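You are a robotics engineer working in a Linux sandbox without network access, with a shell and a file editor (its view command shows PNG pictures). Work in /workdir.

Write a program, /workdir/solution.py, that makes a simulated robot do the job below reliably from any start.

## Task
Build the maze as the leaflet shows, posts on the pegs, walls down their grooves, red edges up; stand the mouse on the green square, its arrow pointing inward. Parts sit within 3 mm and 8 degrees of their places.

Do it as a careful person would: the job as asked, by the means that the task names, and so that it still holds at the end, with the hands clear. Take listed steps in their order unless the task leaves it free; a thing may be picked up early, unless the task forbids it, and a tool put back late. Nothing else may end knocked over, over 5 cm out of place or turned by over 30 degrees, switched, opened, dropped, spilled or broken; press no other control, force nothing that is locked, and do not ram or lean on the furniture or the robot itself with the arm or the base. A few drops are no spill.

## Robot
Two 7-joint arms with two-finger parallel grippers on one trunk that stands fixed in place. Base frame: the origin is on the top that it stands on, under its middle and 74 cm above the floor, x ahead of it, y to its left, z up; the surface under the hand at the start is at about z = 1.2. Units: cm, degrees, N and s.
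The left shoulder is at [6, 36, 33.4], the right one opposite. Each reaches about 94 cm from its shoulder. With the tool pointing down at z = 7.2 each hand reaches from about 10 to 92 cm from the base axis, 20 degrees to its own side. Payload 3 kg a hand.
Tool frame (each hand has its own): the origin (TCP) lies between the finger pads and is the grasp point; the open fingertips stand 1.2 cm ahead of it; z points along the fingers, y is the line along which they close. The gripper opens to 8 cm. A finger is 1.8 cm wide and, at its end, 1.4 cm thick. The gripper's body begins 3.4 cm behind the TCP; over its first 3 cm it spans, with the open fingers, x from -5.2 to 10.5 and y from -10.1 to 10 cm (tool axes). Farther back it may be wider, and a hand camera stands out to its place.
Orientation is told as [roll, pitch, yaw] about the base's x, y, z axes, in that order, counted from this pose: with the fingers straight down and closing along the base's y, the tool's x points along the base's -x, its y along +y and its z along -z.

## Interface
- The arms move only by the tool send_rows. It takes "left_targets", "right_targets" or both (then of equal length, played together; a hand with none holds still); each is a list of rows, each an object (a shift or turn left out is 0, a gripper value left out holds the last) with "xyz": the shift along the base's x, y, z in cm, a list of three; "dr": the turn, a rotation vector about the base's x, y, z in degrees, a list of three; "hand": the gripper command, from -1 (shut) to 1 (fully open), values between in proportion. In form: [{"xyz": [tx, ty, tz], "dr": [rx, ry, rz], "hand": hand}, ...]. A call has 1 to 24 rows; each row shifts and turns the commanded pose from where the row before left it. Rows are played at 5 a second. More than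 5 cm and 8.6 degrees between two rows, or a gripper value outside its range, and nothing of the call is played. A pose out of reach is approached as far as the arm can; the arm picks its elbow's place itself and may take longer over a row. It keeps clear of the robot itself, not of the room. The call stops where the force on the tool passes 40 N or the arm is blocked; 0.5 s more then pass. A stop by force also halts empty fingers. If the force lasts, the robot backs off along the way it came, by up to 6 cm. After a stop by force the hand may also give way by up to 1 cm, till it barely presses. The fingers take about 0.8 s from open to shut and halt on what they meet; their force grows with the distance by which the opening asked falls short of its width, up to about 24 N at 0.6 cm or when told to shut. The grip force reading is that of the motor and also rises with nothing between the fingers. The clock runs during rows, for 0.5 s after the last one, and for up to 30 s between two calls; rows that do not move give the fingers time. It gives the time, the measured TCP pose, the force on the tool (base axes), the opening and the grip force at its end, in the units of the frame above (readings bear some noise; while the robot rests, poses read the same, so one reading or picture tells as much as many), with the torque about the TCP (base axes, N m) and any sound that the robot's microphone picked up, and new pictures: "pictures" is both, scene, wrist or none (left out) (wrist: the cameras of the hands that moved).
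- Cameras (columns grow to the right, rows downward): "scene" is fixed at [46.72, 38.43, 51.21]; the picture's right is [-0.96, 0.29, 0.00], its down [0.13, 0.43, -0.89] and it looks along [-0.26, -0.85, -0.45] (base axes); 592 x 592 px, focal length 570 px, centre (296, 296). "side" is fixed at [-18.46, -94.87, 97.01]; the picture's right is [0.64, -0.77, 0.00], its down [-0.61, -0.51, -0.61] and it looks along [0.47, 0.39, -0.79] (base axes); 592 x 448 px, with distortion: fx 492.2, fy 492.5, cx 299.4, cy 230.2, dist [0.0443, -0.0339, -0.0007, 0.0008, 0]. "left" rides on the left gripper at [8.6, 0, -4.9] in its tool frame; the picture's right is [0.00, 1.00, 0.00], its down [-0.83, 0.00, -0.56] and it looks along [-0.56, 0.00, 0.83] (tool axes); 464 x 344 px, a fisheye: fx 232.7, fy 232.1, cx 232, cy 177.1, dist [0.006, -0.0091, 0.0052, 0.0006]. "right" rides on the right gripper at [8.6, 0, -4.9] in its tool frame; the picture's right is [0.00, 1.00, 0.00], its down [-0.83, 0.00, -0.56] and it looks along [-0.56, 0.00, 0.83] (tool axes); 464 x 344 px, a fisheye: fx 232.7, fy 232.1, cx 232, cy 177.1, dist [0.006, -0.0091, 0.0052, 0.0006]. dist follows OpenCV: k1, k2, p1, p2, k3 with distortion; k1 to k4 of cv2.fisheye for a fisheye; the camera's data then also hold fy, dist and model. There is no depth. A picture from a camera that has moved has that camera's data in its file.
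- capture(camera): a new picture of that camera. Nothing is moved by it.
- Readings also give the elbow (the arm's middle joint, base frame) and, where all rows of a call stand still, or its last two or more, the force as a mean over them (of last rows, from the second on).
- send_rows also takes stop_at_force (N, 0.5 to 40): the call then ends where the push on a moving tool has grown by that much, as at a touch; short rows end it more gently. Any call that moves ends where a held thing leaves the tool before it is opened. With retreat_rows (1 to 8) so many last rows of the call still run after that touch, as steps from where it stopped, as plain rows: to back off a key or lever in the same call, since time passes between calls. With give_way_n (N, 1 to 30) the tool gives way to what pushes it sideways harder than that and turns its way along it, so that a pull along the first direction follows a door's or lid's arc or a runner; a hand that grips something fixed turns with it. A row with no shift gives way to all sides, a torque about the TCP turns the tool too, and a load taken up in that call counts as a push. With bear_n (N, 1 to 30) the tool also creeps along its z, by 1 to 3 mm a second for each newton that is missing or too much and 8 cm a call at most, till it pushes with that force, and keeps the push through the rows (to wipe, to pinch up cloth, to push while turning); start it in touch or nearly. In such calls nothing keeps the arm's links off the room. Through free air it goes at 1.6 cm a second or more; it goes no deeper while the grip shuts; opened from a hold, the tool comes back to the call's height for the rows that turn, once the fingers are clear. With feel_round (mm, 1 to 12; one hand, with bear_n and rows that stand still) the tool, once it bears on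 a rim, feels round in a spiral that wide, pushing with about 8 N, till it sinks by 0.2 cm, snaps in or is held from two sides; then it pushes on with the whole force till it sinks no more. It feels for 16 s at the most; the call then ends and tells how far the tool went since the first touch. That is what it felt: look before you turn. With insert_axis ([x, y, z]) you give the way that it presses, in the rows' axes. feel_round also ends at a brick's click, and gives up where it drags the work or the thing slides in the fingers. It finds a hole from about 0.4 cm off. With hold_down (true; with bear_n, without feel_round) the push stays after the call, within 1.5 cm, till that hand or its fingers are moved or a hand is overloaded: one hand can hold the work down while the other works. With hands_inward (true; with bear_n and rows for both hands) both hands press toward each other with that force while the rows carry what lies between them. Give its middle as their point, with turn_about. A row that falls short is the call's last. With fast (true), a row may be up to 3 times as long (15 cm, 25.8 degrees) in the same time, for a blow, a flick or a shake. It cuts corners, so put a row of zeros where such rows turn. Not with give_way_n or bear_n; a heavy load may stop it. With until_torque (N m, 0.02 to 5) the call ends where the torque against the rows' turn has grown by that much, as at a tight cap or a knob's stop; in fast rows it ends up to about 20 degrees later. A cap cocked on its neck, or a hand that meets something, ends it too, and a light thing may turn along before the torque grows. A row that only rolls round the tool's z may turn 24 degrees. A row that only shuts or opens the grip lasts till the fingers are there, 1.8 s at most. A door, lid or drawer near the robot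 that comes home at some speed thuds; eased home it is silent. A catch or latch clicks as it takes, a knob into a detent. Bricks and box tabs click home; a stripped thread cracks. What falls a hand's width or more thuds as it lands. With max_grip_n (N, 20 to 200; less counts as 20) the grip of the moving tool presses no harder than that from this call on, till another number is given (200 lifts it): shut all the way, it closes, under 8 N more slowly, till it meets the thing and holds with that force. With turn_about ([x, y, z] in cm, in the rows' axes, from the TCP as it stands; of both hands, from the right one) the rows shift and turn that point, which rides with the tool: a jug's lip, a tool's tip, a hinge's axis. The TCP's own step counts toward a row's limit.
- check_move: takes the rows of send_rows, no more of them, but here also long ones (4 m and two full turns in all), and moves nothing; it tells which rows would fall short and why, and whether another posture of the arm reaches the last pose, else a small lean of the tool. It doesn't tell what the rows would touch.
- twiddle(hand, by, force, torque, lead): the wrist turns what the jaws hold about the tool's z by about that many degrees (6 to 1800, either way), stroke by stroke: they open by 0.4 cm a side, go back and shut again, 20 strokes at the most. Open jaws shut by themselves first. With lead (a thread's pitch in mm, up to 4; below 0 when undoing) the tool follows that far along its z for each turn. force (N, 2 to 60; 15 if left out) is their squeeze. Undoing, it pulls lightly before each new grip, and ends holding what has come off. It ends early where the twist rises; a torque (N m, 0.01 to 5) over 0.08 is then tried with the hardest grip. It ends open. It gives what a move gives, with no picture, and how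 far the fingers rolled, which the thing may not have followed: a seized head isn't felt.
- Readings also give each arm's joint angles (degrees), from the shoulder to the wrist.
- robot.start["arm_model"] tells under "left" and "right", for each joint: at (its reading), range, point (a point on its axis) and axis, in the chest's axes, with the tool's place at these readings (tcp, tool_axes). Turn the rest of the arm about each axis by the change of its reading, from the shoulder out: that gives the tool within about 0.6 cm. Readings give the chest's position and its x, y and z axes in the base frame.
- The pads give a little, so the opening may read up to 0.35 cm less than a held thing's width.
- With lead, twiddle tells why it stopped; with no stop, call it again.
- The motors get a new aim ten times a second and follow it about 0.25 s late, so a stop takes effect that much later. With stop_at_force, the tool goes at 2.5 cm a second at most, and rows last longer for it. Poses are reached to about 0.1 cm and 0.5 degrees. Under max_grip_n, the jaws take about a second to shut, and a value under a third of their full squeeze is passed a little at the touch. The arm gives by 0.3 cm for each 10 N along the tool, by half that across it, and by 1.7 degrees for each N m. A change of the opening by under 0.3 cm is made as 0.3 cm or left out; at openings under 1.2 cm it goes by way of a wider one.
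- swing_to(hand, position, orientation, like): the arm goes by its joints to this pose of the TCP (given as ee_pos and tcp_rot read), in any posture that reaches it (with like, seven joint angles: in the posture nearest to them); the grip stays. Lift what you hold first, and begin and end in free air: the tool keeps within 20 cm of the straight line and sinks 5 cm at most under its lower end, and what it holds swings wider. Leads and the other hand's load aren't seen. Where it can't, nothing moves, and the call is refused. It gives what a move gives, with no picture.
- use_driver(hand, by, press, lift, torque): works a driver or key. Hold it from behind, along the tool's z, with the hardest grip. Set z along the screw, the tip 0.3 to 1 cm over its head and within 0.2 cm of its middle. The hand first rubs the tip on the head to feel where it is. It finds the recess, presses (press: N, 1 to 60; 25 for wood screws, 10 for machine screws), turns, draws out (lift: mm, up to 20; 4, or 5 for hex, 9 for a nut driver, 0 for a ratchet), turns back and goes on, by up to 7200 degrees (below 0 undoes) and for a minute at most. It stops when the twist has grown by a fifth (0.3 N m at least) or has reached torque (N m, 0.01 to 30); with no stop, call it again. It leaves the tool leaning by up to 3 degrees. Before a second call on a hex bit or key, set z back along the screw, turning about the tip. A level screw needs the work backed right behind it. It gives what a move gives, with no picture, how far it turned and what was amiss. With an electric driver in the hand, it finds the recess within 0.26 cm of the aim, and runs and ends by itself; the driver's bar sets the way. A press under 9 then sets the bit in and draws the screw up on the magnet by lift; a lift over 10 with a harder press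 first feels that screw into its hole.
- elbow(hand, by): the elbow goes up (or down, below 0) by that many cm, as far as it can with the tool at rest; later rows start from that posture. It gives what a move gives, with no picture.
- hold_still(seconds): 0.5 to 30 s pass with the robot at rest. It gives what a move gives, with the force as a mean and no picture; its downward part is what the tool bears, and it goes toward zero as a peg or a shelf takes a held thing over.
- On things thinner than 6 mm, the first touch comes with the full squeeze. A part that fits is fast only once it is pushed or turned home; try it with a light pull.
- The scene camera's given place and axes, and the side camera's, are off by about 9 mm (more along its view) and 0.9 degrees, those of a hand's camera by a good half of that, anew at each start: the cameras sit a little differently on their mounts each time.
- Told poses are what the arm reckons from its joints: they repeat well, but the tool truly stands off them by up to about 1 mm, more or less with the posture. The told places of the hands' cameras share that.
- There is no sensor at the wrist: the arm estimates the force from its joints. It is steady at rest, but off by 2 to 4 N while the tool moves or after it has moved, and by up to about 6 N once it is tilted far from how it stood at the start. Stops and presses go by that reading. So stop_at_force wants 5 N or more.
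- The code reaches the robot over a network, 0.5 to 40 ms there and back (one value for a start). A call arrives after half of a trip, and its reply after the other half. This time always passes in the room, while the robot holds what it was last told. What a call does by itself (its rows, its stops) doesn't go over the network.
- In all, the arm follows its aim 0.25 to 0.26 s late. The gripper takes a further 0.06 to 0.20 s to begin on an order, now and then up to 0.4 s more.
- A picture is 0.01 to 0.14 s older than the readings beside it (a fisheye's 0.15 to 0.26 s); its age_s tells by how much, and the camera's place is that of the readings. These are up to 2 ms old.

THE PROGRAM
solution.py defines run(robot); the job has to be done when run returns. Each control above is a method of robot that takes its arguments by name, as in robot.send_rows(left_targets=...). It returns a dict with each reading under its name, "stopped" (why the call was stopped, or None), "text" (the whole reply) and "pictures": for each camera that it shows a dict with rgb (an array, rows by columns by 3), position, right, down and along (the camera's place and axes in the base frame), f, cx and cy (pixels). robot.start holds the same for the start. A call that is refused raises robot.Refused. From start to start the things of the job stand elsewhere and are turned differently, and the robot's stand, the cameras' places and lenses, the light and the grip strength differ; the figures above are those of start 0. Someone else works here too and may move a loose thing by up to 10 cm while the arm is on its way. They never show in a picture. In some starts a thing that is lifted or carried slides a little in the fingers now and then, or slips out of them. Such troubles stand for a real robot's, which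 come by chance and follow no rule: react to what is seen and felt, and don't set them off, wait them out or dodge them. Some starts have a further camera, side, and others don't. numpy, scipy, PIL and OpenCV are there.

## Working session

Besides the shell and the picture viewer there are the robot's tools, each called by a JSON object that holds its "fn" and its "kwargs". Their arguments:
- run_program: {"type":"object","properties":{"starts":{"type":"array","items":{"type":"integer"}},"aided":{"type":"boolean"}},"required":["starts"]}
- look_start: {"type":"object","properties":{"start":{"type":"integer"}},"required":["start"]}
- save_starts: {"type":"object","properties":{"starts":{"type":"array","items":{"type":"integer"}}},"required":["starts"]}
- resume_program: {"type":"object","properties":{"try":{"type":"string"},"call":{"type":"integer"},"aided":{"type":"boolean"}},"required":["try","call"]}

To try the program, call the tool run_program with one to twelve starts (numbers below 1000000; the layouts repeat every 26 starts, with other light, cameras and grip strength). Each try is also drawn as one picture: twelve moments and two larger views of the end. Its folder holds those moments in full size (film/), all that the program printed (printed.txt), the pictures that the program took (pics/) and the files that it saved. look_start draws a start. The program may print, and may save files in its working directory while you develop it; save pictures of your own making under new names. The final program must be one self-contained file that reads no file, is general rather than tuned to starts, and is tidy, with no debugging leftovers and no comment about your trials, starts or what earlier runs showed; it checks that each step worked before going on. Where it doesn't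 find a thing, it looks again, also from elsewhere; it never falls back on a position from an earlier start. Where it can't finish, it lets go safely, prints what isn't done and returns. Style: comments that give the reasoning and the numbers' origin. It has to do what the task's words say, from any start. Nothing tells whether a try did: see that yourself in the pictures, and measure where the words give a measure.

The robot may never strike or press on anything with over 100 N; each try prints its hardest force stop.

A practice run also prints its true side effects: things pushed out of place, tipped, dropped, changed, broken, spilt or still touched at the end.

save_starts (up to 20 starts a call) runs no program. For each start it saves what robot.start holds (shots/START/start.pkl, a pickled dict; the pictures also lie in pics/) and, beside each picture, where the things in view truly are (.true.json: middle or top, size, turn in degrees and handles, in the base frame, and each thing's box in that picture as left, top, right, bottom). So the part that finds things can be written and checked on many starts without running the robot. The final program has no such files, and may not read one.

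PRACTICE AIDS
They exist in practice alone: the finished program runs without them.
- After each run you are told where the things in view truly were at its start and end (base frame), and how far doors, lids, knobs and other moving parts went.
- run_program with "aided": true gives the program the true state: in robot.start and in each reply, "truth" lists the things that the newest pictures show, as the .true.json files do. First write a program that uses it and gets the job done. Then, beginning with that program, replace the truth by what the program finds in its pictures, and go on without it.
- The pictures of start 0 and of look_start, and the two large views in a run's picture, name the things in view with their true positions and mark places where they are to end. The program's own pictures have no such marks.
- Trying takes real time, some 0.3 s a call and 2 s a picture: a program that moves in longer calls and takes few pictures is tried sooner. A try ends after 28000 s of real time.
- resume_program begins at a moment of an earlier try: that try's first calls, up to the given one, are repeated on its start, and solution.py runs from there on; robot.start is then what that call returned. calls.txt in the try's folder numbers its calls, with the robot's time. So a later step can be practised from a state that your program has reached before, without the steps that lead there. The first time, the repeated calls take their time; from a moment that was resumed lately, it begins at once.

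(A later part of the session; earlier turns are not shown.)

```bash
cd /workdir && wc -l src/*.py && cat src/00_head.py src/05_dev.py src/10_geometry.py src/20_kit.py
```

```text
    11 src/00_head.py
    22 src/05_dev.py
    96 src/10_geometry.py
   220 src/20_kit.py
   178 src/30_view.py
   286 src/40_arm.py
   250 src/50_room.py
   227 src/60_sight.py
   269 src/70_survey.py
   363 src/80_plan.py
   373 src/90_work.py
  2295 total
"""Builds the leaflet's maze and stands the mouse on its green square.

Everything is found with the hands' cameras, by fitting the kit's edges to their pictures.
The board also serves to calibrate these cameras. For each slot, in the leaflet's order,
the program picks the part, arm and grip that leave most room, takes the part by its top,
measures part and board in one picture just over the slot, lowers it by feel, and
measures the result. A part that no grip takes straight to its slot is first set down
at a handier spot, or pushed there. One that was moved or has fallen is searched for;
if it lies on its side, the other hand takes it over to stand it up again.
"""

import pickle as _pickle, time as _time #DEV
_N=[0]; _T0=_time.process_time(); _F=[] #DEV
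def _out(*a): #DEV
    if not _F: _F.append(open('log.txt','w')) #DEV
    print(*a, file=_F[0], flush=True) #DEV
def note(*a): _out('  #', *a) #DEV
def log(name, arm): #DEV
    r, s = arm.reading, arm.side #DEV
    _out(f"    {r['t']:.1f} {s[0]} {name} {r[s+'_ee_pos']} {r[s+'_tcp_rot']} F{r[s+'_wrist_force']} w{r[s+'_grip_width']} g{r[s+'_finger_force']} j{[round(x) for x in r[s+'_joint angles']]}", ('STOP ' + r['stopped'][:230]) if r['stopped'] else '') #DEV
    if any(w in r['text'] for w in ('thud', 'click', 'crack', 'microphone', 'sound', 'heard')): _out('    TEXT', r['text'][-300:].replace('\n', ' | '), [k for k in r if 'right' not in k and 'left' not in k]) #DEV
def keep(view, picture, arm): #DEV
    _N[0] += 1 #DEV
    _pickle.dump({'pic': picture, 'tool': view.tool, 'mount': view.mount, 'opening': view.opening, 'side': arm.side, 'held': arm.held and (arm.held.kind, arm.held.frame), 'reading': {k: v for k, v in arm.reading.items() if k != 'pictures'}}, open(f'v{_N[0]:03d}.pkl', 'wb')) #DEV
    _out(f'  # view v{_N[0]:03d} cpu {_time.process_time()-_T0:.0f}') #DEV
def dump(name, *a): #DEV
    _pickle.dump([[{'pic': {'rgb': v.rgb, 'f': v.focal[0], 'fy': v.focal[1], 'cx': v.centre[0], 'cy': v.centre[1], 'dist': list(v.lens[-2::-1])}, 'tool': v.tool, 'mount': v.mount, 'opening': v.opening} for v in a[0]], *a[1:]], open(f'{name}{_N[0]:03d}.pkl', 'wb')) #DEV
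import faulthandler as _fh, signal as _sig #DEV
_W=open('watchdog.txt','w') if __name__!='devlib' else None #DEV
_fh.dump_traceback_later(5400, exit=True, file=_W) #DEV
def _cpu(*a): raise RuntimeError('cpu watchdog') #DEV
try: _sig.signal(_sig.SIGPROF,_cpu); _sig.setitimer(_sig.ITIMER_PROF,2000) #DEV
except Exception as _e: print('no cpu watchdog',_e) #DEV
import contextlib
import functools
import itertools

import cv2
import numpy as np
from scipy.optimize import least_squares
from scipy.spatial.transform import Rotation


# ---------------------------------------------------------------------------
# Poses: 4 x 4 matrices; lengths in cm, angles in degrees
# ---------------------------------------------------------------------------

def pose(rotation=np.eye(3), place=(0, 0, 0)):
    matrix = np.eye(4)
    matrix[:3, :3], matrix[:3, 3] = rotation, place
    return matrix


def shift(x=0.0, y=0.0, z=0.0):
    return pose(place=(x, y, z))


def turn(axis, angle):
    return pose(Rotation.from_euler(axis, angle, degrees=True).as_matrix())


def inv(matrix):
    return pose(matrix[:3, :3].T, -matrix[:3, :3].T @ matrix[:3, 3])


def apply(matrix, points):
    return np.asarray(points, float) @ matrix[:3, :3].T + matrix[:3, 3]


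def twist(six):
    """The pose of a shift (3 numbers) and a rotation vector (3 numbers)."""
    return pose(Rotation.from_rotvec(six[3:], degrees=True).as_matrix(), six[:3])


def untwist(matrix):
    return np.r_[matrix[:3, 3], Rotation.from_matrix(matrix[:3, :3]).as_rotvec(degrees=True)]


def angle_between(first, second):
    return norm(untwist(inv(first) @ second)[3:])


def flat(x, y, yaw, z=0.0):
    """An upright pose."""
    return shift(x, y, z) @ turn('z', yaw)


def yaw_of(matrix):
    return np.degrees(np.arctan2(matrix[1, 0], matrix[0, 0]))


def norm(vector):
    return np.linalg.norm(vector, axis=-1)


def apart(first, second):
    """The level distance between two poses."""
    return norm(first[:2, 3] - second[:2, 3])


DOWN = pose(np.diag([-1.0, 1.0, -1.0]))  # the tool at roll = pitch = yaw = 0


class Boxes:
    """A set of boxes, each given as (pose, lowest corner, highest corner)."""

    def __init__(self, boxes):
        self.list = list(boxes)
        frames = [inv(frame @ pose(place=np.add(low, high) / 2)) for frame, low, high in self.list]
        self.frames = np.reshape(frames, (-1, 4, 4))
        self.half = np.reshape([np.subtract(high, low) / 2 for _, low, high in self.list], (-1, 3))

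    def _local(self, points):
        stacked = points @ self.frames[:, :3, :3].reshape(-1, 3).T
        return stacked.reshape(points.shape[:-1] + (len(self.list), 3)) + self.frames[:, :3, 3]

    def distance(self, points):
        """From each point to the nearest box (below 0 inside one)."""
        beyond = np.abs(self._local(points)) - self.half
        signed = norm(np.maximum(beyond, 0)) + np.minimum(beyond.max(-1), 0)
        return signed.min(-1, initial=np.inf)

    def hide(self, eye, points, grow):
        """Which points lie behind a box; a box that holds the point itself does not count."""
        start, end, half = self._local(eye), self._local(points), self.half + grow
        with np.errstate(divide='ignore', invalid='ignore'):
            first, second = (-half - start) / (end - start), (half - start) / (end - start)
        enter, leave = np.minimum(first, second).max(-1), np.maximum(first, second).min(-1)
        return ((enter < leave) & (leave > 0) & (leave < 1)).any(-1)


# ---------------------------------------------------------------------------
# The kit, as measured in calibrated close-ups
# ---------------------------------------------------------------------------
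# A part's frame lies in the middle of its foot, z up, x along a wall or along
# the mouse's arrow. The board's frame lies on the table under its middle, with
# x away from the open side.

PITCH = 9.6       # from peg to peg
FLOOR = 1.2       # the board's top over the table
HEIGHT = 3.6      # of posts and walls
PEG = (0.25, 2.2)  # half width, height
CAP = 0.16        # how far the red reaches down the sides
HALF = {'post': (0.8, 0.8), 'wall': (4.25, 0.5), 'mouse': (2.85, 2.3)}  # with tongues and wheels
TALL = {'post': HEIGHT, 'wall': HEIGHT, 'mouse': 2.1}
WALL_BODY = 3.9   # half length of a wall without its tongues
SQUARE = 3.9      # half side of the green and of the chequered square
# The block between the mouse's wheels bears a white label with the arrow.
BLOCK_AT, BLOCK_HALF = -1.49, 1.18
ARROW = [(-2.28, -0.26), (-1.66, -0.26), (-1.66, -0.74), (-0.78, 0), (-1.66, 0.74), (-1.66, 0.26), (-2.28, 0.26)]
# Its blue circuit board: the left half of the outline, and the heights of its faces.
PLATE, PLATE_FACES = [(-2.79, 1.95), (1.12, 1.95), (2.3, 1.47), (2.8, 0.57)], (0.19, 0.34)
AXLE, HUB = np.array([BLOCK_AT, 0, 1.06]), 0.69  # the middle between the wheels; a yellow hub's radius
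ALIKE = {'post': (0, 90, 180, 270), 'wall': (0, 180), 'mouse': (0,)}  # turns that change nothing

# The leaflet's steps 2 to 6. A node is (column, row), counted as in its plan
# "from above": column 0 to 4 from the left, row 0 to 3 from the open side.
LEAFLET = [
    [('post', (column, row)) for row in (2, 1) for column in (1, 2, 3)],
    [('wall', (3, 2), (3, 3)), ('wall', (2, 2), (3, 2)), ('wall', (2, 1), (2, 2))],
    [('wall', (1, 1), (1, 2)), ('wall', (1, 0), (1, 1)), ('wall', (3, 1), (4, 1))],
    [('wall', (1, 0), (2, 0)), ('wall', (2, 0), (3, 0)), ('wall', (3, 0), (4, 0))],
    [('mouse', (0.5, 0.5))],
]
# What its step 1 shows as standing already: the rim's posts and three of its sides.
RIM = ([('post', (column, row)) for column in range(5) for row in range(4)
        if column in (0, 4) or row in (0, 3)]
       + [('wall', (column, 3), (column + 1, 3)) for column in range(4)]
       + [('wall', (column, row), (column, row + 1)) for column in (0, 4) for row in range(3)])
GREEN_CELL, CHEQUERED_CELL = (0.5, 0.5), (3.5, 2.5)


def node(column, row):
    return np.array([(row - 1.5) * PITCH, (2 - column) * PITCH, FLOOR])


def seat(slot):
    """Where the part of a slot stands, in the board's frame."""
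    ends = [node(*end) for end in slot[1:]]
    along = ends[-1] - ends[0]
    return pose(place=np.mean(ends, 0)) @ turn('z', np.degrees(np.arctan2(along[1], along[0])))


def box_of(kind, frame):
    half_x, half_y = HALF[kind]
    return frame, (-half_x, -half_y, 0), (half_x, half_y, TALL[kind])


def solids(kind, frame):
    """A part as boxes; the mouse's are its circuit board with the chips, and its block with the wheels."""
    if kind != 'mouse':
        return [box_of(kind, frame)]
    half_x, half_y = HALF[kind]
    return [(frame, (-half_x, -2, 0), (half_x, 2, 0.7)),
            (frame, (BLOCK_AT - BLOCK_HALF, -half_y, 0), (BLOCK_AT + BLOCK_HALF, half_y, TALL[kind]))]


def cloud(kind):
    """Points about 0.25 cm apart all through a part."""
    return np.vstack([list(itertools.product(*(np.linspace(a, b, int((b - a) / 0.25) + 2) for a, b in zip(low, high))))
                      for _, low, high in solids(kind, np.eye(4))])


CLOUD = {kind: cloud(kind) for kind in HALF}
X, Y, Z, NONE = *np.eye(3), np.zeros(3)


def middle_of(kind, frame):
    return apply(frame, TALL[kind] / 2 * Z)


def nearest_alike(kind, frame, other):
    """Of the poses in which a part looks as it does at frame, the one turned least from other."""
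    return min((frame @ turn('z', angle) for angle in ALIKE[kind]), key=lambda each: angle_between(each, other))


def laid_flat(kind, frame, floor=0.0):
    """The nearest pose in which a part rests squarely on a floor; a wall does not stand on its tongue."""
    normals = [sign * axis for axis in (X, Y, Z)[kind == 'wall':] for sign in (1, -1)]
    up = max((frame[:3, :3] @ normal for normal in normals), key=lambda normal: normal[2])
    level = pose(Rotation.align_vectors([Z], [up])[0].as_matrix() @ frame[:3, :3])
    x, y, _ = middle_of(kind, frame) - middle_of(kind, level)
    return shift(x, y, floor - apply(level, CLOUD[kind])[:, 2].min()) @ level


# What falls across an edge: redness, green or yellow, blueness, whiteness; or the shade changes either way.
RED, PRINT, BLUE, PALE, SHADE = range(5)
EDGE = np.dtype([('point', float, 3), ('along', float, 3), ('out', float, 3),
                 ('front', float, 3), ('back', float, 3), ('channel', int)])


def edge(middle, along, offsets, out, front, back, channel):
    """Samples of an edge. The channel's value falls toward out; the edge shows
    where the face with normal front looks at the camera and back does not."""
    return np.array([(middle + offset * along, along, out, front, back, channel)
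                     for offset in offsets], EDGE)


def moved(edges, frame):
    result = edges.copy()
    result['point'] = apply(frame, edges['point'])
    for field in ('along', 'out', 'front', 'back'):
        result[field] = edges[field] @ frame[:3, :3].T
    return result


def sides(kind):
    """A part's four sides: normal, direction, distance, and where to sample
    them, clear of the corners, the grooves and the tongues."""
    for sign in (1, -1):
        if kind == 'post':
            legs = (-0.62, -0.5, -0.38, 0.38, 0.5, 0.62)
            yield sign * X, Y, HALF[kind][0], legs
            yield sign * Y, X, HALF[kind][1], legs
        else:
            yield sign * X, Y, WALL_BODY, (-0.36, -0.3, 0.3, 0.36)
            yield sign * Y, X, HALF[kind][1], np.linspace(-3.6, 3.6, 13)


def cap_edges(kind):
    """The outline of a part's red cap."""
    edges = []
    for normal, along, reach, offsets in sides(kind):
        top = normal * reach + HEIGHT * Z
        edges.append(edge(top, along, offsets, normal + Z, Z, normal, RED))
        edges.append(edge(top - CAP * Z, along, offsets, normal - Z, normal, NONE, RED))
    return np.concatenate(edges)


def body_edges(kind):
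    """The outline of a part's white body: its foot and its upright corners."""
    edges = []
    for normal, along, reach, offsets in sides(kind):
        edges.append(edge(normal * reach, along, offsets, normal - Z, normal, NONE, PALE))
        width = WALL_BODY if kind == 'wall' and along is X else HALF[kind][1]
        for side in (along, -along):
            edges.append(edge(normal * reach + side * width, Z, np.linspace(0.3, 3.0, 7),
                              normal + side, normal, side, PALE))
    return np.concatenate(edges)


def shade_edges(kind):
    """The same edges for a part that lies anyhow: they show as soon as one of their two faces does."""
    edges = body_edges(kind)
    edges['channel'] = SHADE
    foot = edges[edges['back'].any(1) == 0]
    foot['front'], foot['back'] = -Z, foot['front'].copy()
    edges['back'][edges['front'][:, 1] != 0] = NONE
    return np.concatenate([edges, foot])


def square_edges(middle, half, count, channel=PRINT):
    offsets = np.linspace(0.3 - half, half - 0.3, count)
    return [edge(middle + out * half, np.cross(Z, out), offsets, out, Z, NONE, channel)
            for out in (X, -X, Y, -Y)]


def polygon_edges(corners, front, channel, spacing):
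    """The edges of a patch whose corners run anticlockwise round its normal front."""
    edges = []
    for first, second in zip(corners, np.roll(corners, -1, 0)):
        length = norm(second - first)
        along, count = (second - first) / length, int(max(length - 0.5, 0) / spacing / 2)
        edges.append(edge((first + second) / 2, along, np.arange(-count, count + 1) * spacing, np.cross(along, front), front, NONE, channel))
    return edges


def label_edges():
    """The outlines of the mouse's label and of its arrow."""
    top = TALL['mouse'] * Z
    return np.concatenate(square_edges(BLOCK_AT * X + top, BLOCK_HALF, 7, PALE)
                          + polygon_edges(np.c_[ARROW, np.zeros(len(ARROW))] + top, Z, RED, 0.2))


def chassis_edges():
    """The outlines of the mouse's hubs and of its circuit board, clear of its wheels and its block."""
    clockwise, edges = PLATE + [(x, -y) for x, y in PLATE[::-1]], []
    hub = HUB * np.array([np.cos(angle) * Z + np.sin(angle) * X for angle in np.radians(np.arange(0, 360, 20))])
    for height, sign in zip(PLATE_FACES, (-1, 1)):
        rim = np.concatenate(polygon_edges(np.c_[clockwise, np.full(len(clockwise), height)][::-sign], sign * Z, BLUE, 0.3))
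        x = rim['point'][:, 0] - BLOCK_AT
        rim = rim[(x > BLOCK_HALF) | (x < -BLOCK_HALF) & (sign < 0)]
        # Its sides are blue too, so an edge shows where just one of its two faces does.
        rim['back'], rim['out'] = rim['out'], rim['out'] + sign * Z
        twin = rim.copy()
        twin['front'], twin['back'] = rim['back'], rim['front']
        edges += [rim, twin] + polygon_edges(AXLE + sign * HALF['mouse'][1] * Y + hub[::sign], sign * Y, PRINT, 1)
    return np.concatenate(edges)


def board_edges():
    """The edges that are fixed to the board: the rim's caps and the printed squares."""
    edges = []
    for slot in RIM:
        cap = moved(cap_edges(slot[0]), seat(slot))
        neighbours = Boxes(box_of(other[0], seat(other)) for other in RIM if other != slot)
        edges.append(cap[neighbours.distance(cap['point']) > 0.11])
    edges += square_edges(node(*GREEN_CELL), SQUARE, 12)
    for i, j in itertools.product(range(4), repeat=2):
        if (i + j) % 2 == 0:
            middle = node(*CHEQUERED_CELL) + np.array([i - 1.5, j - 1.5, 0]) * SQUARE / 2
            edges += square_edges(middle, SQUARE / 4, 3)
    return np.concatenate(edges)


TOP_EDGES = {'post': cap_edges('post'), 'wall': cap_edges('wall'), 'mouse': label_edges()}
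ALL_EDGES, FALLEN_EDGES = ({kind: np.concatenate([top, chassis_edges() if kind == 'mouse' else lower_edges(kind)])
                            for kind, top in TOP_EDGES.items()} for lower_edges in (body_edges, shade_edges))
BOARD_EDGES = board_edges()
```

```bash
cd /workdir && sed -n 1,330p src/90_work.py
```

```text
# ---------------------------------------------------------------------------
# Taking parts up and putting them in
# ---------------------------------------------------------------------------

ENTRY = {'post': PEG[1], 'wall': HEIGHT, 'mouse': 0.0}  # how high a part's foot is where it meets its peg or grooves
PROBES = [(0, 0), (0, 0), (0, 0.1), (0, -0.1), (0.1, 0), (-0.1, 0)]  # a tongue has about this much play in its groove


class Fitter(Planner):

    def __init__(self, robot):
        super().__init__(robot)
        self.heading = None  # (arm, the tool's pose that it is on its way to)

    def head_for(self, way):
        self.heading = way.arm, way.end
        self.go(way.arm, way.postures)

    def lower(self, arm, tool, height, force):
        """Straight down till the tool is this high over a pose, or is stopped by this force."""
        return arm.move(shift(z=tool[2, 3] + height - arm.tool[2, 3]) @ arm.tool, 0.15, stop_at_force=force)

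    def let_go(self, arm, frame):
        """Releases the held part, which is then at frame."""
        held, arm.held = arm.held, None
        part = Loose(held.kind, frame)
        self.room.loose.append(part)
        arm.jaws(held.width + SLACK)
        arm.rise(arm.tool[2, 3] + HOVER - 1)
        return part

    # -- taking up --

    def find_again(self, arm, part):
        """A close look at a part and what is round it; someone may have moved it."""
        view = arm.look()
        self.observe(arm, view)
        if part in self.room.loose:
            blockers = self.room.blockers(arm) + self.room.things([part])[1:]
            frame, share = (fit_standing(view, part.kind, part.frame, self.room.blockers(arm)) if part.standing else
                            fit_fallen([view], part.kind, part.frame, blockers, 0.1))
            note('again', untwist(inv(part.frame) @ frame).round(2), round(share, 2)) #DEV
            if share > (0.5 if part.standing else 0.3):
                part.frame, part.seen_from = frame, norm(frame[:3, 3] - view.camera[:3, 3])
                return
            self.lose(part)
        raise Failed(f'a {part.kind} is no longer where it was')

    def fetch(self, move):
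        arm, part, grip = move.fetch.arm, move.part, move.grip
        part.escapes += 1
        self.calibrate(arm)
        arm.jaws(grip.opening)
        self.head_for(move.fetch)
        self.find_again(arm, part)
        frame = nearest_alike(part.kind, part.frame, move.fetch.frame)
        tool, halfway, hover = (frame @ pose(place=height * grip.out) @ grip.coming for height in (0, HOVER / 2, HOVER))
        if apart(frame, move.fetch.frame) > 1.5 or angle_between(frame, move.fetch.frame) > 12:
            raise Failed(f'the {part.kind} has been moved')
        if self.space(arm).descent([tool, halfway], arm.hand(grip.opening), 0.05, 0.3)[0] == np.inf or not arm.can_reach(tool):
            raise Failed(f'the {part.kind} cannot be taken as planned')
        try:
            # The fingertips may just touch the floor beside a flat part.
            if not arm.move(halfway) or not arm.move(tool, 0.5, stop_at_force=8) and arm.tool[2, 3] > tool[2, 3] + 0.25:
                raise Failed(f'the fingers met something on their way down to a {part.kind}')
            arm.jaws(0)
            if abs(arm.opening - grip.width) > 0.4:
                arm.jaws(grip.opening)
                raise Failed(f'the fingers did not close on the {part.kind}')
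            self.room.loose.remove(part)
            arm.held = Held(grip, arm.opening)
        finally:
            arm.move(hover, 1.5)
        arm.rise(FLOOR + HEIGHT + 1.5 + tool[2, 3] - apply(frame, CLOUD[part.kind])[:, 2].min())

    def sight_held(self, arm, view):
        """Reads from a picture how a part sits in an arm's fingers by now; tells whether it shows."""
        held = arm.held
        frame, share, slid = fit_held(view, held, arm.tool)
        if share > 0.35:
            held.frame = frame
            held.expected = frame if slid else held.expected
        return share > 0.35

    # -- putting in --

    def aim(self, arm, place, height, short):
        """Brings the held part to this height over a place on the board; returns the tool's pose that seats it.

        Part and board are measured in one picture, so the errors of arm and camera cancel."""
        for _ in range(3):
            view = arm.look()
            if not self.sight_held(arm, view):
                raise Failed(f'the {arm.held.kind} does not show in the fingers as it should')
            board = self.sight_board(arm, view, near=place)
            tool = (self.room.board if board is None else board) @ place @ inv(arm.held.frame)
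            steady = apart(tool, arm.tool) < 0.4 and angle_between(tool, arm.tool) < 2.5
            line = [shift(z=each) @ tool for each in (short, HOVER / 2)]
            if not steady and self.space(arm).descent(line, arm.hand(arm.held.width + SLACK), 0, 0.3)[0] == np.inf:
                self.heading = None
                raise Failed(f'the {arm.held.kind} has slid too far in the fingers')
            arm.move(shift(z=height + 1.2 * (not steady)) @ tool)
            if steady:
                return tool
        raise Failed(f'the {arm.held.kind} does not keep still')

    def engage(self, arm, place, short):
        """Gets the held post on its peg or wall into its grooves; returns the tool's pose that seats it."""
        kind, entry = arm.held.kind, ENTRY[arm.held.kind]
        for probe in PROBES:
            tool = self.aim(arm, place, entry + 0.5, short)
            arm.settle(shift(z=entry + 0.3) @ tool @ arm.held.frame @ shift(*probe) @ inv(arm.held.frame))
            if kind == 'mouse':
                return tool
            # Feeling round presses with 8 N, which would swivel a wall that is held off its middle.
            if not self.lower(arm, tool, entry - 0.5, 6) and abs(arm.held.grip.base[0, 3]) < 0.5:
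                note('blocked', (arm.tool[:3, 3] - tool[:3, 3]).round(3)) #DEV
                arm.play_rows([{}], bear_n=8, feel_round=3, insert_axis=[0, 0, -1])
                note('FEEL', (arm.tool[:3, 3] - tool[:3, 3]).round(3)) #DEV
            seated = tool @ arm.held.frame
            self.sight_held(arm, arm.look())
            off = untwist(inv(seated) @ arm.tool @ arm.held.frame)
            note('engaged?', off.round(2)) #DEV
            if off[2] < entry - 0.3 and norm(off[3:]) < 2.5:
                return seated @ inv(arm.held.frame)
            arm.rise(arm.tool[2, 3] + 2.5)
        raise Failed(f'the {kind} does not go in')

    def insert(self, way, slot):
        arm, place = way.arm, inv(self.room.board) @ way.frame
        self.head_for(way)
        tool = self.engage(arm, place, way.short)
        if arm.tool[2, 3] > tool[2, 3] + way.short + 0.4:
            self.lower(arm, tool, way.short + 0.3, 12)
        if not way.short:
            self.lower(arm, tool, -0.2, 7)
        note('seated', (arm.tool[:3, 3] - tool[:3, 3]).round(3)) #DEV
        felt = arm.tool[2, 3] < tool[2, 3] + 0.15
        self.confirm(arm, self.let_go(arm, self.room.board @ place), slot, felt)

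    def confirm(self, arm, part, slot, felt):
        """Measures how a released part sits in its slot. It counts as built with 0.05 cm (the free-standing
        mouse with 0.1 cm) and 3 degrees to spare on the task's limits; otherwise it stays a loose part.

        Pegs and grooves leave a part free only to sit high, and a wall also to slant. A picture
        from above tells that poorly, so if the hand has felt the part at its seat, this is tried first."""
        view = arm.look()
        place = nearest_alike(part.kind, seat(slot), inv(self.room.board) @ part.frame)
        board = self.sight_board(arm, view, near=place)
        there = (self.room.board if board is None else board) @ place
        free = [(0, (0.4, 0.4, 0.02, 0.1, 0.1, 5))]
        seated = [(0, (0.08, 0.05, 0.02, 0.3, 0.3, 1.5))]
        high = [(height, (0.08, 0.05, 0.4, 1, 3, 1.5)) for height in np.linspace(0, HEIGHT, 7)]
        for guesses in [free] if part.kind == 'mouse' else [seated, high] if felt else [high]:
            frame, share = max((fit([view], TOP_EDGES[part.kind], there @ shift(z=height), spread, (6, 4, 3, 2, 2))
                                for height, spread in guesses), key=lambda result: result[1])
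            off = untwist(inv(there) @ frame)
            note('result', slot, off.round(2), round(share, 2), felt) #DEV
            if share > 0.45 and norm(off[:3]) < (0.2 if part.kind == 'mouse' else 0.25) and norm(off[3:]) < 5:
                self.room.loose.remove(part)
                self.room.built.append(slot)
                return
        if share > 0.45:
            part.frame = self.room.board @ place @ twist(off)
        else:
            self.lose(part)

    def reach_down(self, arm, tool):
        """Brings the fingers to 0.8 cm over a pose."""
        if not arm.move(shift(z=0.8) @ tool, 1.0, stop_at_force=8):
            raise Failed('the fingers met something on their way down')

    def press_home(self, part, slot):
        """Presses on a part where it is highest, which also tells its height; the mouse is only looked at again."""
        part.presses += 1
        reach = 2.5 * (part.kind == 'wall' and abs(part.frame[2, 0]) > 0.02) * np.sign(part.frame[2, 0])
        top = apply(part.frame, (reach, 0, TALL[part.kind]))
        top[2] = max(top[2], FLOOR + HEIGHT)
        way = self.touch(part, [top]).fetch
        if way and part.kind != 'mouse':
            home = shift(z=FLOOR + HEIGHT - top[2]) @ way.end
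            way.arm.jaws(0)
            self.head_for(way)
            self.reach_down(way.arm, way.end)
            self.lower(way.arm, home, -0.3, 15)
            felt = way.arm.tool[2, 3] < home[2, 3] + 0.2
            way.arm.rise(way.end[2, 3] + HOVER - 2)
            return self.confirm(way.arm, part, slot, felt)
        # Seen from its side, a wall does show its height.
        facing = yaw_of(part.frame) + np.array([90, -90, 60, -60, 120, -120])
        options = [(cost + self.handicap(arm), arm, postures) for arm in self.arms
                   for cost, _, postures in self.outlooks(arm, part.middle, 24, facing, (34,))]
        for _, arm, postures in sorted(options, key=lambda option: option[0])[:1]:
            self.calibrate(arm)
            self.go(arm, postures)
            self.confirm(arm, part, slot, False)

    # -- putting right --

    def shove(self, move):
        """Pushes a part along, or drags it under the fingertips; then it has to be found anew."""
        arm, part, planned = move.fetch.arm, move.part, move.part.frame
        self.calibrate(arm)
        arm.jaws(0)
        self.head_for(move.fetch)
        self.observe(arm, arm.look())
        if part not in self.room.loose or apart(part.frame, planned) > 0.7:
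            raise Failed(f'the {part.kind} has been moved')
        tool = part.frame @ inv(planned) @ move.fetch.end
        self.reach_down(arm, tool)
        self.room.mishaps.append(self.heading)  # if it does not follow, another stroke is tried
        self.lose(part)
        self.lower(arm, tool, 0 if move.beside else -0.6, 6)
        if move.beside:
            arm.move(pose(place=move.stroke) @ tool, 0.4, stop_at_force=10)
            arm.move(pose(place=-0.7 * move.stroke / norm(move.stroke)) @ arm.tool)
        else:
            # The force reading may be 4 N off.
            arm.play_rows([{}] * 5 + arm.rows_to(pose(place=move.stroke) @ arm.tool, 0.5), bear_n=8, insert_axis=[0, 0, -1])

    def set_down(self, way):
        arm = way.arm
        self.head_for(way)
        view = arm.look()
        self.sight_held(arm, view)
        self.observe(arm, view)
        if Boxes(self.room.things()).distance(apply(way.frame, CLOUD[arm.held.kind][::5])).min() < 0.5:
            raise Failed('the spot is no longer free')
        tool = way.frame @ inv(arm.held.frame)
        if arm.move(shift(z=1.5) @ tool, 1.0, stop_at_force=8):
            self.lower(arm, tool, -0.3, 5)
        if arm.blocked:
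            raise Failed(f'the {arm.side} arm was blocked on its way down')
        note('set down', (arm.tool[:3, 3] - tool[:3, 3]).round(3)) #DEV
        self.let_go(arm, way.frame)

    def hand_over(self, giver, grip, gives, takes):
        """The other hand takes the giver's part by its top."""
        taker = self.other(giver)
        self.heading = giver, giver.links(gives)[0][0]
        taker.jaws(grip.opening + 1)
        self.go(giver, gives)
        self.travel(taker, takes)
        try:
            for back in (6, 3):
                tool = giver.tool @ giver.held.frame @ shift(z=back) @ grip.holding
                if not taker.can_reach(tool) or not taker.move(tool, 1.5, stop_at_force=8):
                    raise Failed('the hands cannot meet')
                view = taker.look()
                giver.read(taker.reading)
                self.sight_held(giver, view)
            tool = giver.tool @ giver.held.frame @ grip.holding
            if hands_apart((giver.tool, giver.opening), (tool, taker.opening)) < 0 or not taker.move(tool, 0.5, stop_at_force=8):
                raise Failed('the hands are in each other\'s way')
            taker.jaws(0)
            if abs(taker.opening - grip.width) > 0.4:
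                taker.jaws(grip.opening + 1)
                raise Failed(f'the other hand did not close on the {grip.kind}')
            width, giver.held, taker.held = giver.held.width, None, Held(grip, taker.opening)
            giver.jaws(width + SLACK)
        finally:
            leaving = giver if taker.held else taker
            leaving.move(leaving.tool @ shift(z=-STAND_OFF), 1.5)

    def put_away(self, arm, slot):
        """Gets a held part a step nearer to standing upright on a free spot."""
        held = arm.held
        way = self.staging(arm, np.eye(4), slot) if held.frame[2, 2] < -0.4 else None
        if not way and held.offers < 3:
            held.offers += 1
            self.calibrate(self.other(arm))
            meeting = self.meeting(arm)
            if meeting:
                return self.hand_over(arm, *meeting)
        way = way or self.staging(arm, laid_flat(held.kind, inv(held.grip.base) @ held.grip.holding @ held.frame), slot)
        if not way:
            raise Failed(f'there is no free spot for the {held.kind}')
        self.set_down(way)


# ---------------------------------------------------------------------------
# The job
# ---------------------------------------------------------------------------

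class Builder(Fitter):

    def clear_hands(self):
        """Up into free air, wherever a step has left them."""
        for arm in self.arms:
            arm.rise(ALOFT + 0.5)

    def step(self, slot):
        """Does the next thing that filling a slot calls for."""
        room = self.room
        self.heading = None
        self.clear_hands()
        for arm in self.arms:
            if arm.held:
                note('PUT AWAY', arm.side, arm.held.kind) #DEV
                return self.put_away(arm, slot)
        if self.hints:
            return self.search()
        for part in room.loose:
            if part.kind == slot[0] and part.frame[2, 2] > 0.95 and apart(part.frame, room.board @ seat(slot)) < 0.5 and part.presses < 2:
                return self.press_home(part, slot)
        move = next((move for move in self.moves(slot) if move.part), None)
        if move is None:
            # Nothing seems possible: look again, and give what went wrong before another chance.
            note('NO PLAN', [(part.kind, part.middle.round(1)) for part in room.loose]) #DEV
            room.mishaps.clear()
            for part in [part for part in room.loose if part.kind == slot[0]]:
                self.lose(part)
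            self.hints.append(room.board[:3, 3])
            raise Stuck(f'no {slot[0]} is within reach')
        note('PLAN', slot, move.fetch.arm.side, move.part.kind, move.part.middle.round(1), move.grip.name if move.grip else ('PUSH' if move.beside else 'DRAG', move.stroke.round(1), untwist(move.fetch.end @ DOWN).round(1)), round(move.cost, 2), 'direct short %.1f' % move.bring.short if move.bring else 'relay') #DEV
        if move.grip is None:
            return self.shove(move)
        self.fetch(move)
        if move.bring:
            self.insert(move.bring, slot)

    def fill(self, slot):
        dead_ends = 0
        for _ in range(40):
            try:
                self.step(slot)
            except Slipped as loss:
                note('LOSS', loss, untwist(loss.frame).round(1)) #DEV
```

```bash
cd /workdir && sed -n 330,400p src/90_work.py && cat src/40_arm.py
```

```text
                note('LOSS', loss, untwist(loss.frame).round(1)) #DEV
                self.hints.append(loss.frame[:3, 3])
                if self.heading and norm(self.heading[1][:3, 3] - loss.frame[:3, 3]) < HOVER:
                    self.room.mishaps.append(self.heading)  # so near to its place it may have caught on something
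            except Stuck:
                dead_ends += 1
                if dead_ends > 2:
                    raise
            except Failed as fault:
                note('FAULT', fault) #DEV
                if self.heading:
                    self.room.mishaps.append(self.heading)
            if slot in self.room.built:
                return
        raise Failed(f'the {slot[0]} would not go in')

    def build(self):
        arm = self.locate_board()
        self.calibrate(arm)
        self.locate_leaflet(arm)
        self.search()
        for step in LEAFLET:
            for slot in self.order(step):
                self.fill(slot)

    def retire(self):
        """Leaves the hands empty and clear."""
        for arm in self.arms:
            with contextlib.suppress(Failed):
                if arm.held:
                    arm.move(shift(z=-arm.tool[2, 3]) @ arm.tool, 0.5, stop_at_force=6)
                    self.let_go(arm, arm.tool @ arm.held.frame)
                self.clear_hands()
                self.park(arm)


def run(robot):
    builder = Builder(robot)
    try:
        builder.build()
    except Failed as fault:
        undone = [slot for step in LEAFLET for slot in step if slot not in builder.room.built]
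        print(f'Not finished: {fault}. Still to be put in:', ', '.join(f'{kind} at {places}' for kind, *places in undone))
    builder.retire()


# ---------------------------------------------------------------------------
# An arm: its joints, its shape and its moves
# ---------------------------------------------------------------------------

class Failed(Exception):
    """A step did not work; the text says which."""


class Stuck(Failed):
    """No step is possible with what is known."""


class Slipped(Failed):
    """A part has left the fingers at this pose."""

    def __init__(self, kind, frame):
        super().__init__(f'a {kind} slipped out of the fingers')
        self.kind, self.frame = kind, frame


class Held:
    """A part in a hand: the grip, the opening that the fingers read on it, and its pose in
    the tool's frame, both as expected and as last seen."""

    def __init__(self, grip, width):
        self.kind, self.grip, self.width = grip.kind, grip, width
        self.expected = self.frame = inv(grip.holding)
        self.offers = 0  # how often it was held out to the other hand


def about(axis, angles):
    """Rotation matrices about y or z for an array of angles in radians."""
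    cos, sin, zero = np.cos(angles), np.sin(angles), np.zeros_like(angles)
    rows = ([cos, -sin, zero, sin, cos, zero, zero, zero, zero + 1] if axis == 'z' else
            [cos, zero, sin, zero, zero + 1, zero, -sin, zero, cos])
    return np.stack(rows, -1).reshape(-1, 3, 3)


def balls(xs, ys, zs, radius, more=0):
    """Rows of x, y, z, the true radius, and the radius that the robot keeps off its own body."""
    return [(x, y, z, radius, radius + more) for x in xs for y in ys for z in zs]


# The right hand in the tool's frame, from pictures of one hand by the other; what the robot adds was felt out with check_move.
BULK = np.array(
    balls((0,), np.linspace(-8, 8, 7), (-5.7, -8.6), 2.3, 0.6)                        # the body
    + balls((-5.1,), (-1.2, 1.2), (-4.7, -7.8), 0.4, 0.5)                             # the box on its back
    + balls((9.3,), (0,), (-6.2,), 2.4) + balls((5.5,), (0,), (-7.6,), 1.2)           # the camera on its stalk
    + balls((0,), (0,), (-13.5, -19, -23), 4.6, 0.3)                                  # the wrist
    + balls((0,), (-6.3,), (-13.5,), 2.6, 0.3))
HAND = np.vstack([
    BULK,
    balls((-1.9, 1.9), np.linspace(-9.7, 9.7, 11), (-3.8,), 0.4),  # the body's lower edges
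    balls((-1.9, 1.9), (-9.7, 9.7), (-6,), 0.75, 0.2),        # its ends
    balls((-1, 1), (-9.7, 9.7), (-11,), 0, 0.6)])             # the corners over them


# Either hand as boxes, 0.6 cm larger than life: body, back, camera and wrist.
HAND_BOXES = [((-2.9, -10.7, -11.5), (2.9, 10.7, -2.8)), ((-6.1, -2.2, -8.8), (0, 2.2, -3.7)),
              ((0, -3, -9.4), (12.3, 3, -3.2)), ((-5.2, -5.2, -28), (5.2, 5.2, -8.5)), ((-3.2, -9.5, -17), (3.2, 9.5, -10))]


@functools.lru_cache(256)
def hand_balls(opening):
    """The right hand with its fingers."""
    result = []
    for sign in (1, -1):
        for z, thick in ((1.0, 0.2), (1.0, 1.2), (0.2, 0.2), (0.2, 1.2), (-0.6, 0.2), (-0.6, 1.2), (-1.6, 1.8), (-2.6, 2.35)):
            result += balls((-0.7, 0, 0.7), (sign * (opening / 2 + thick),), (z,), 0.2, 0.7)
    return np.vstack([HAND, result])


def hands_apart(first, second):
    """The gap between two hands, each given as (the tool's pose, opening)."""
    gaps = []
    for (tool, opening), (other, other_opening) in ((first, second), (second, first)):
        boxes, shape = Boxes(finger_boxes(tool, opening) + [(tool, *box) for box in HAND_BOXES]), hand_balls(other_opening)
        gaps.append((boxes.distance(apply(other, shape[:, :3])) - shape[:, 3]).min())
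    return min(gaps)


def part_balls(kind, frame):
    """A held part as balls; frame is its pose in the tool's frame."""
    (half_x, half_y), radius = HALF[kind], 0.3
    result = np.array(balls(np.linspace(radius - half_x, half_x - radius, 2 + int(half_x)),
                            (radius - half_y, half_y - radius), (radius, TALL[kind] - radius), radius))
    result[:, :3] = apply(frame, result[:, :3])
    return result


class Arm:
    # Link lengths, as robot.start['arm_model'] tells them: shoulder to elbow, the
    # elbow's offset, elbow to wrist, the wrist's offset, wrist to TCP.
    UPPER, CROOK, FORE, OFFSET, HAND_LENGTH = 31.6, 8.25, 38.4, 8.8, 20.7
    # The balls of links(): wrist (2), forearm (4), elbow (3), upper arm (2), shoulder (2).
    LINK_RADII = np.array([4.8, 4.5, 3.5, 3.5, 6, 6, 5.7, 5.7, 5.7, 6, 6, 5.8, 5.8])

    def __init__(self, robot, side):
        self.robot, self.side, self.reading = robot, side, robot.hold_still(seconds=0.5)
        model = robot.start['arm_model'][side]
        self.shoulder = np.add(robot.start['chest position'], model['point'][0])
        self.range = np.array(model['range'])
        # The left arm is the right one's mirror image, so it counts its joints 1, 3, 5 and 7 the other way round.
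        self.mirror = np.array([1, np.sign(model['axis'][0][2]), 1])
        self.sense = np.where(np.arange(7) % 2, 1, self.mirror[1])
        self.told_mount = inv(self.tool) @ camera_pose(self.picture())
        self.mount = self.told_mount  # until the camera is calibrated
        self.held = None

    # -- readings --

    @property
    def tool(self):
        return (pose(place=self.reading[self.side + '_ee_pos'])
                @ turn('xyz', self.reading[self.side + '_tcp_rot']) @ DOWN)

    @property
    def joints(self):
        return np.array(self.reading[self.side + '_joint angles'])

    @property
    def opening(self):
        return self.reading[self.side + '_grip_width']

    @property
    def blocked(self):
        """Whether the last call ended because a link met something."""
        return 'blocked' in (self.reading['stopped'] or '')

    def read(self, reading):
        self.reading = reading
        if self.held and self.opening < self.held.width - 0.5:
            lost, self.held = self.held, None
            log('SLIPPED', self) #DEV
            raise Slipped(lost.kind, self.tool @ lost.frame)

    def hand(self, opening):
        """The hand and its fingers as balls."""
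        return hand_balls(opening) * (*self.mirror, 1, 1)

    def shape(self):
        """The same as they are now, with what they hold."""
        return np.vstack([self.hand(self.opening)] + ([part_balls(self.held.kind, self.held.frame)] if self.held else []))

    # -- kinematics --

    def chain(self, postures):
        """For rows of joint angles: how five links are turned, where elbow and wrist are, and the tool's poses."""
        q = np.radians(np.atleast_2d(postures) * self.sense).T
        root = about('z', q[0])
        upper = root @ about('y', q[1]) @ about('z', q[2])
        fore = upper @ about('y', q[3])
        wrist = fore @ about('z', q[4])
        hand = wrist @ about('y', q[5])
        elbow = self.shoulder + upper @ [self.CROOK, 0, self.UPPER]
        centre = elbow + fore @ [-self.CROOK, 0, self.FORE]
        tools = np.tile(np.eye(4), (q.shape[1], 1, 1))
        tools[:, :3, :3] = hand @ about('z', q[6])
        tools[:, :3, 3] = centre + hand @ [-self.OFFSET, 0, self.HAND_LENGTH]
        return root, upper, fore, wrist, hand, elbow, centre, tools

    def links(self, postures):
        """For rows of joint angles: the tool's poses and the middles of the links' balls."""
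        root, upper, _, wrist, _, elbow, centre, tools = self.chain(postures)
        middles = ([centre + wrist @ (at * self.mirror) for at in ([0, 0, 0], [0, 7, 0], [0, 8, -9], [0, 6, -16], [0, 0, -24], [0, 0, -32])]
                   + [elbow + upper @ [0, y, 0] for y in (0, -5.5, 5.5)]
                   + [self.shoulder + upper @ [0, 0, z] for z in (22, 12)]
                   + [self.shoulder + root @ [0, y, 0] for y in (-7, 7)])
        return tools, np.stack(middles, 1)

    def freedom(self, postures):
        """The Jacobian's least singular value, in m and radians. Under about 0.05 the
        joints have to race for a small move, and the robot refuses to carry things."""
        root, upper, fore, wrist, hand, elbow, centre, tools = self.chain(postures)
        axes = np.stack([root @ Z, root @ Y, upper @ Z, upper @ Y, fore @ Z, wrist @ Y, hand @ Z], 1)
        tcp = tools[:, :3, 3]
        levers = np.stack([tcp - point for point in [self.shoulder] * 3 + [elbow, centre, centre, tcp]], 1)
        jacobian = np.concatenate([np.cross(axes, levers) / 100, axes], -1)
        return np.sqrt(np.abs(np.linalg.eigvalsh(jacobian.transpose(0, 2, 1) @ jacobian)[:, 0]))

    def postures(self, tool):
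        """All postures that reach a pose, one for each degree of joint 7 and each branch."""
        q7 = np.radians(np.arange(*self.range[6]) * self.sense[6])
        hand = tool[:3, :3] @ about('z', -q7)
        back = (self.shoulder - tool[:3, 3]) @ hand + [-self.OFFSET, 0, self.HAND_LENGTH]
        upper, fore = np.hypot(self.CROOK, self.UPPER), np.hypot(self.CROOK, self.FORE)
        found = []
        with np.errstate(invalid='ignore'):
            # The distance from wrist to shoulder sets the elbow, its direction joints 5 and 6.
            q4 = (np.arccos((norm(back) ** 2 - upper ** 2 - fore ** 2) / (2 * upper * fore))
                  + np.arctan2(self.CROOK, self.UPPER) + np.arctan2(self.CROOK, self.FORE))
            seen = -(about('y', -q4) @ [self.CROOK, 0, self.UPPER] + [-self.CROOK, 0, self.FORE])
            lean = np.arcsin(-back[:, 1] / seen[:, 0])
            for q5, side in itertools.product((lean, np.pi - lean), (1, -1)):
                q6 = np.arctan2(seen[:, 0] * np.cos(q5), seen[:, 2]) - np.arctan2(back[:, 0], back[:, 2])
                rest = hand @ about('y', -q6) @ about('z', -q5) @ about('y', -q4)
                found.append(np.c_[np.arctan2(side * rest[:, 1, 2], side * rest[:, 0, 2]), side * np.arccos(rest[:, 2, 2]),
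                                   np.arctan2(side * rest[:, 2, 1], -side * rest[:, 2, 0]), q4, q5, q6, q7])
            found = np.degrees(np.vstack(found)) * self.sense
            found[:, :6] = (found[:, :6] + 180) % 360 - 180
            # The elbow is straight at 27 degrees.
            return found[(self.play(found).min(1) > 1.5) & (found[:, 3] > 35)]

    def play(self, postures):
        """How far each joint is from its ends."""
        return np.minimum(postures - self.range[:, 0], self.range[:, 1] - postures)

    # -- moves --

    def rows_to(self, target, stride):
        """Rows along the straight line from the measured pose to target."""
        tool = self.tool
        way, swing = target[:3, 3] - tool[:3, 3], untwist(target @ inv(tool))[3:]
        count = int(np.ceil(max(norm(way) / stride, norm(swing) / min(8, 5 * stride), 1)))
        return [{'xyz': (way / count).tolist(), 'dr': (swing / count).tolist()}] * count

    def play_rows(self, rows, **options):
        """Tells whether all rows were played."""
        for first in range(0, len(rows), 24):
            self.read(self.robot.send_rows(**{self.side + '_targets': rows[first:first + 24]}, **options))
            log('rows', self) #DEV
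            if self.reading['stopped']:
                return False
        return True

    def can_reach(self, target):
        """Whether the robot itself finds the straight move to a pose clear."""
        row = {'xyz': (target[:3, 3] - self.tool[:3, 3]).tolist(), 'dr': untwist(target @ inv(self.tool))[3:].tolist()}
        text = self.robot.check_move(**{self.side + '_targets': [row]})['text']
        if 'short' in text: note('check_move:', text, self.joints.round().tolist(), target[:3, 3].round(1)) #DEV
        return 'short' not in text

    def move(self, target, stride=2.0, **options):
        """A straight move; tells whether it got there."""
        return (self.play_rows(self.rows_to(target, stride), **options)
                and norm(self.tool[:3, 3] - target[:3, 3]) < 0.5)

    def settle(self, target):
        """Moves on till the readings meet target as well as the joints' friction lets them."""
        for _ in range(3):
            if norm(self.tool[:3, 3] - target[:3, 3]) < 0.05 and angle_between(self.tool, target) < 0.35:
                break
            if not self.move(target, 1.0, stop_at_force=10):
                raise Failed('the hand was held up where it should be free')

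    def rise(self, height):
        """Straight up till the TCP is this high."""
        for _ in range(3):
            if self.tool[2, 3] < height - 0.5:
                self.move(shift(z=height - self.tool[2, 3]) @ self.tool, 1.5)

    def swing(self, posture, halvings=3):
        """Goes by the joints to a posture; tells whether it got there. The robot takes
        the halves of many a swing that it refuses whole, and the shortest as straight moves."""
        tool = self.links(posture)[0][0]
        angles = Rotation.from_matrix((tool @ DOWN)[:3, :3]).as_euler('xyz', degrees=True)
        try:
            self.read(self.robot.swing_to(hand=self.side, position=tool[:3, 3].tolist(),
                                          orientation=angles.tolist(), like=list(map(float, posture))))
        except self.robot.Refused:
            note('REFUSED swing', self.side, self.joints.round().tolist(), np.round(posture).tolist(), tool[:3, 3].round(1), angles.round(), halvings) #DEV
            if halvings:
                return self.swing((self.joints + posture) / 2, halvings - 1) and self.swing(posture, halvings - 1)
            if not (self.can_reach(tool) and self.move(tool)):
                return False
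        log('swing(%d)' % np.abs(posture - self.joints).max(), self) #DEV
        if self.reading['stopped'] or norm(self.tool[:3, 3] - tool[:3, 3]) > 1:
            raise Failed(f'the {self.side} arm was stopped in a swing: {self.reading["stopped"]}')
        # The arm has a say in where its elbow goes; from a quite different posture, the planned way on is void.
        return np.abs(posture - self.joints).max() < 35

    def jaws(self, opening):
        self.play_rows([{'hand': float(np.clip(opening / 4 - 1, -1, 1))}])

    def picture(self):
        return self.robot.capture(camera=self.side)['pictures'][self.side]

    def look(self):
        """A picture at rest: it is up to 0.26 s old, and the arm follows its aim as late."""
        self.read(self.robot.hold_still(seconds=0.5))
        picture = self.picture()
        view = View(picture, camera_pose(picture) @ inv(self.told_mount), self.mount, self.opening)
        keep(view, picture, self) #DEV
        return view
```

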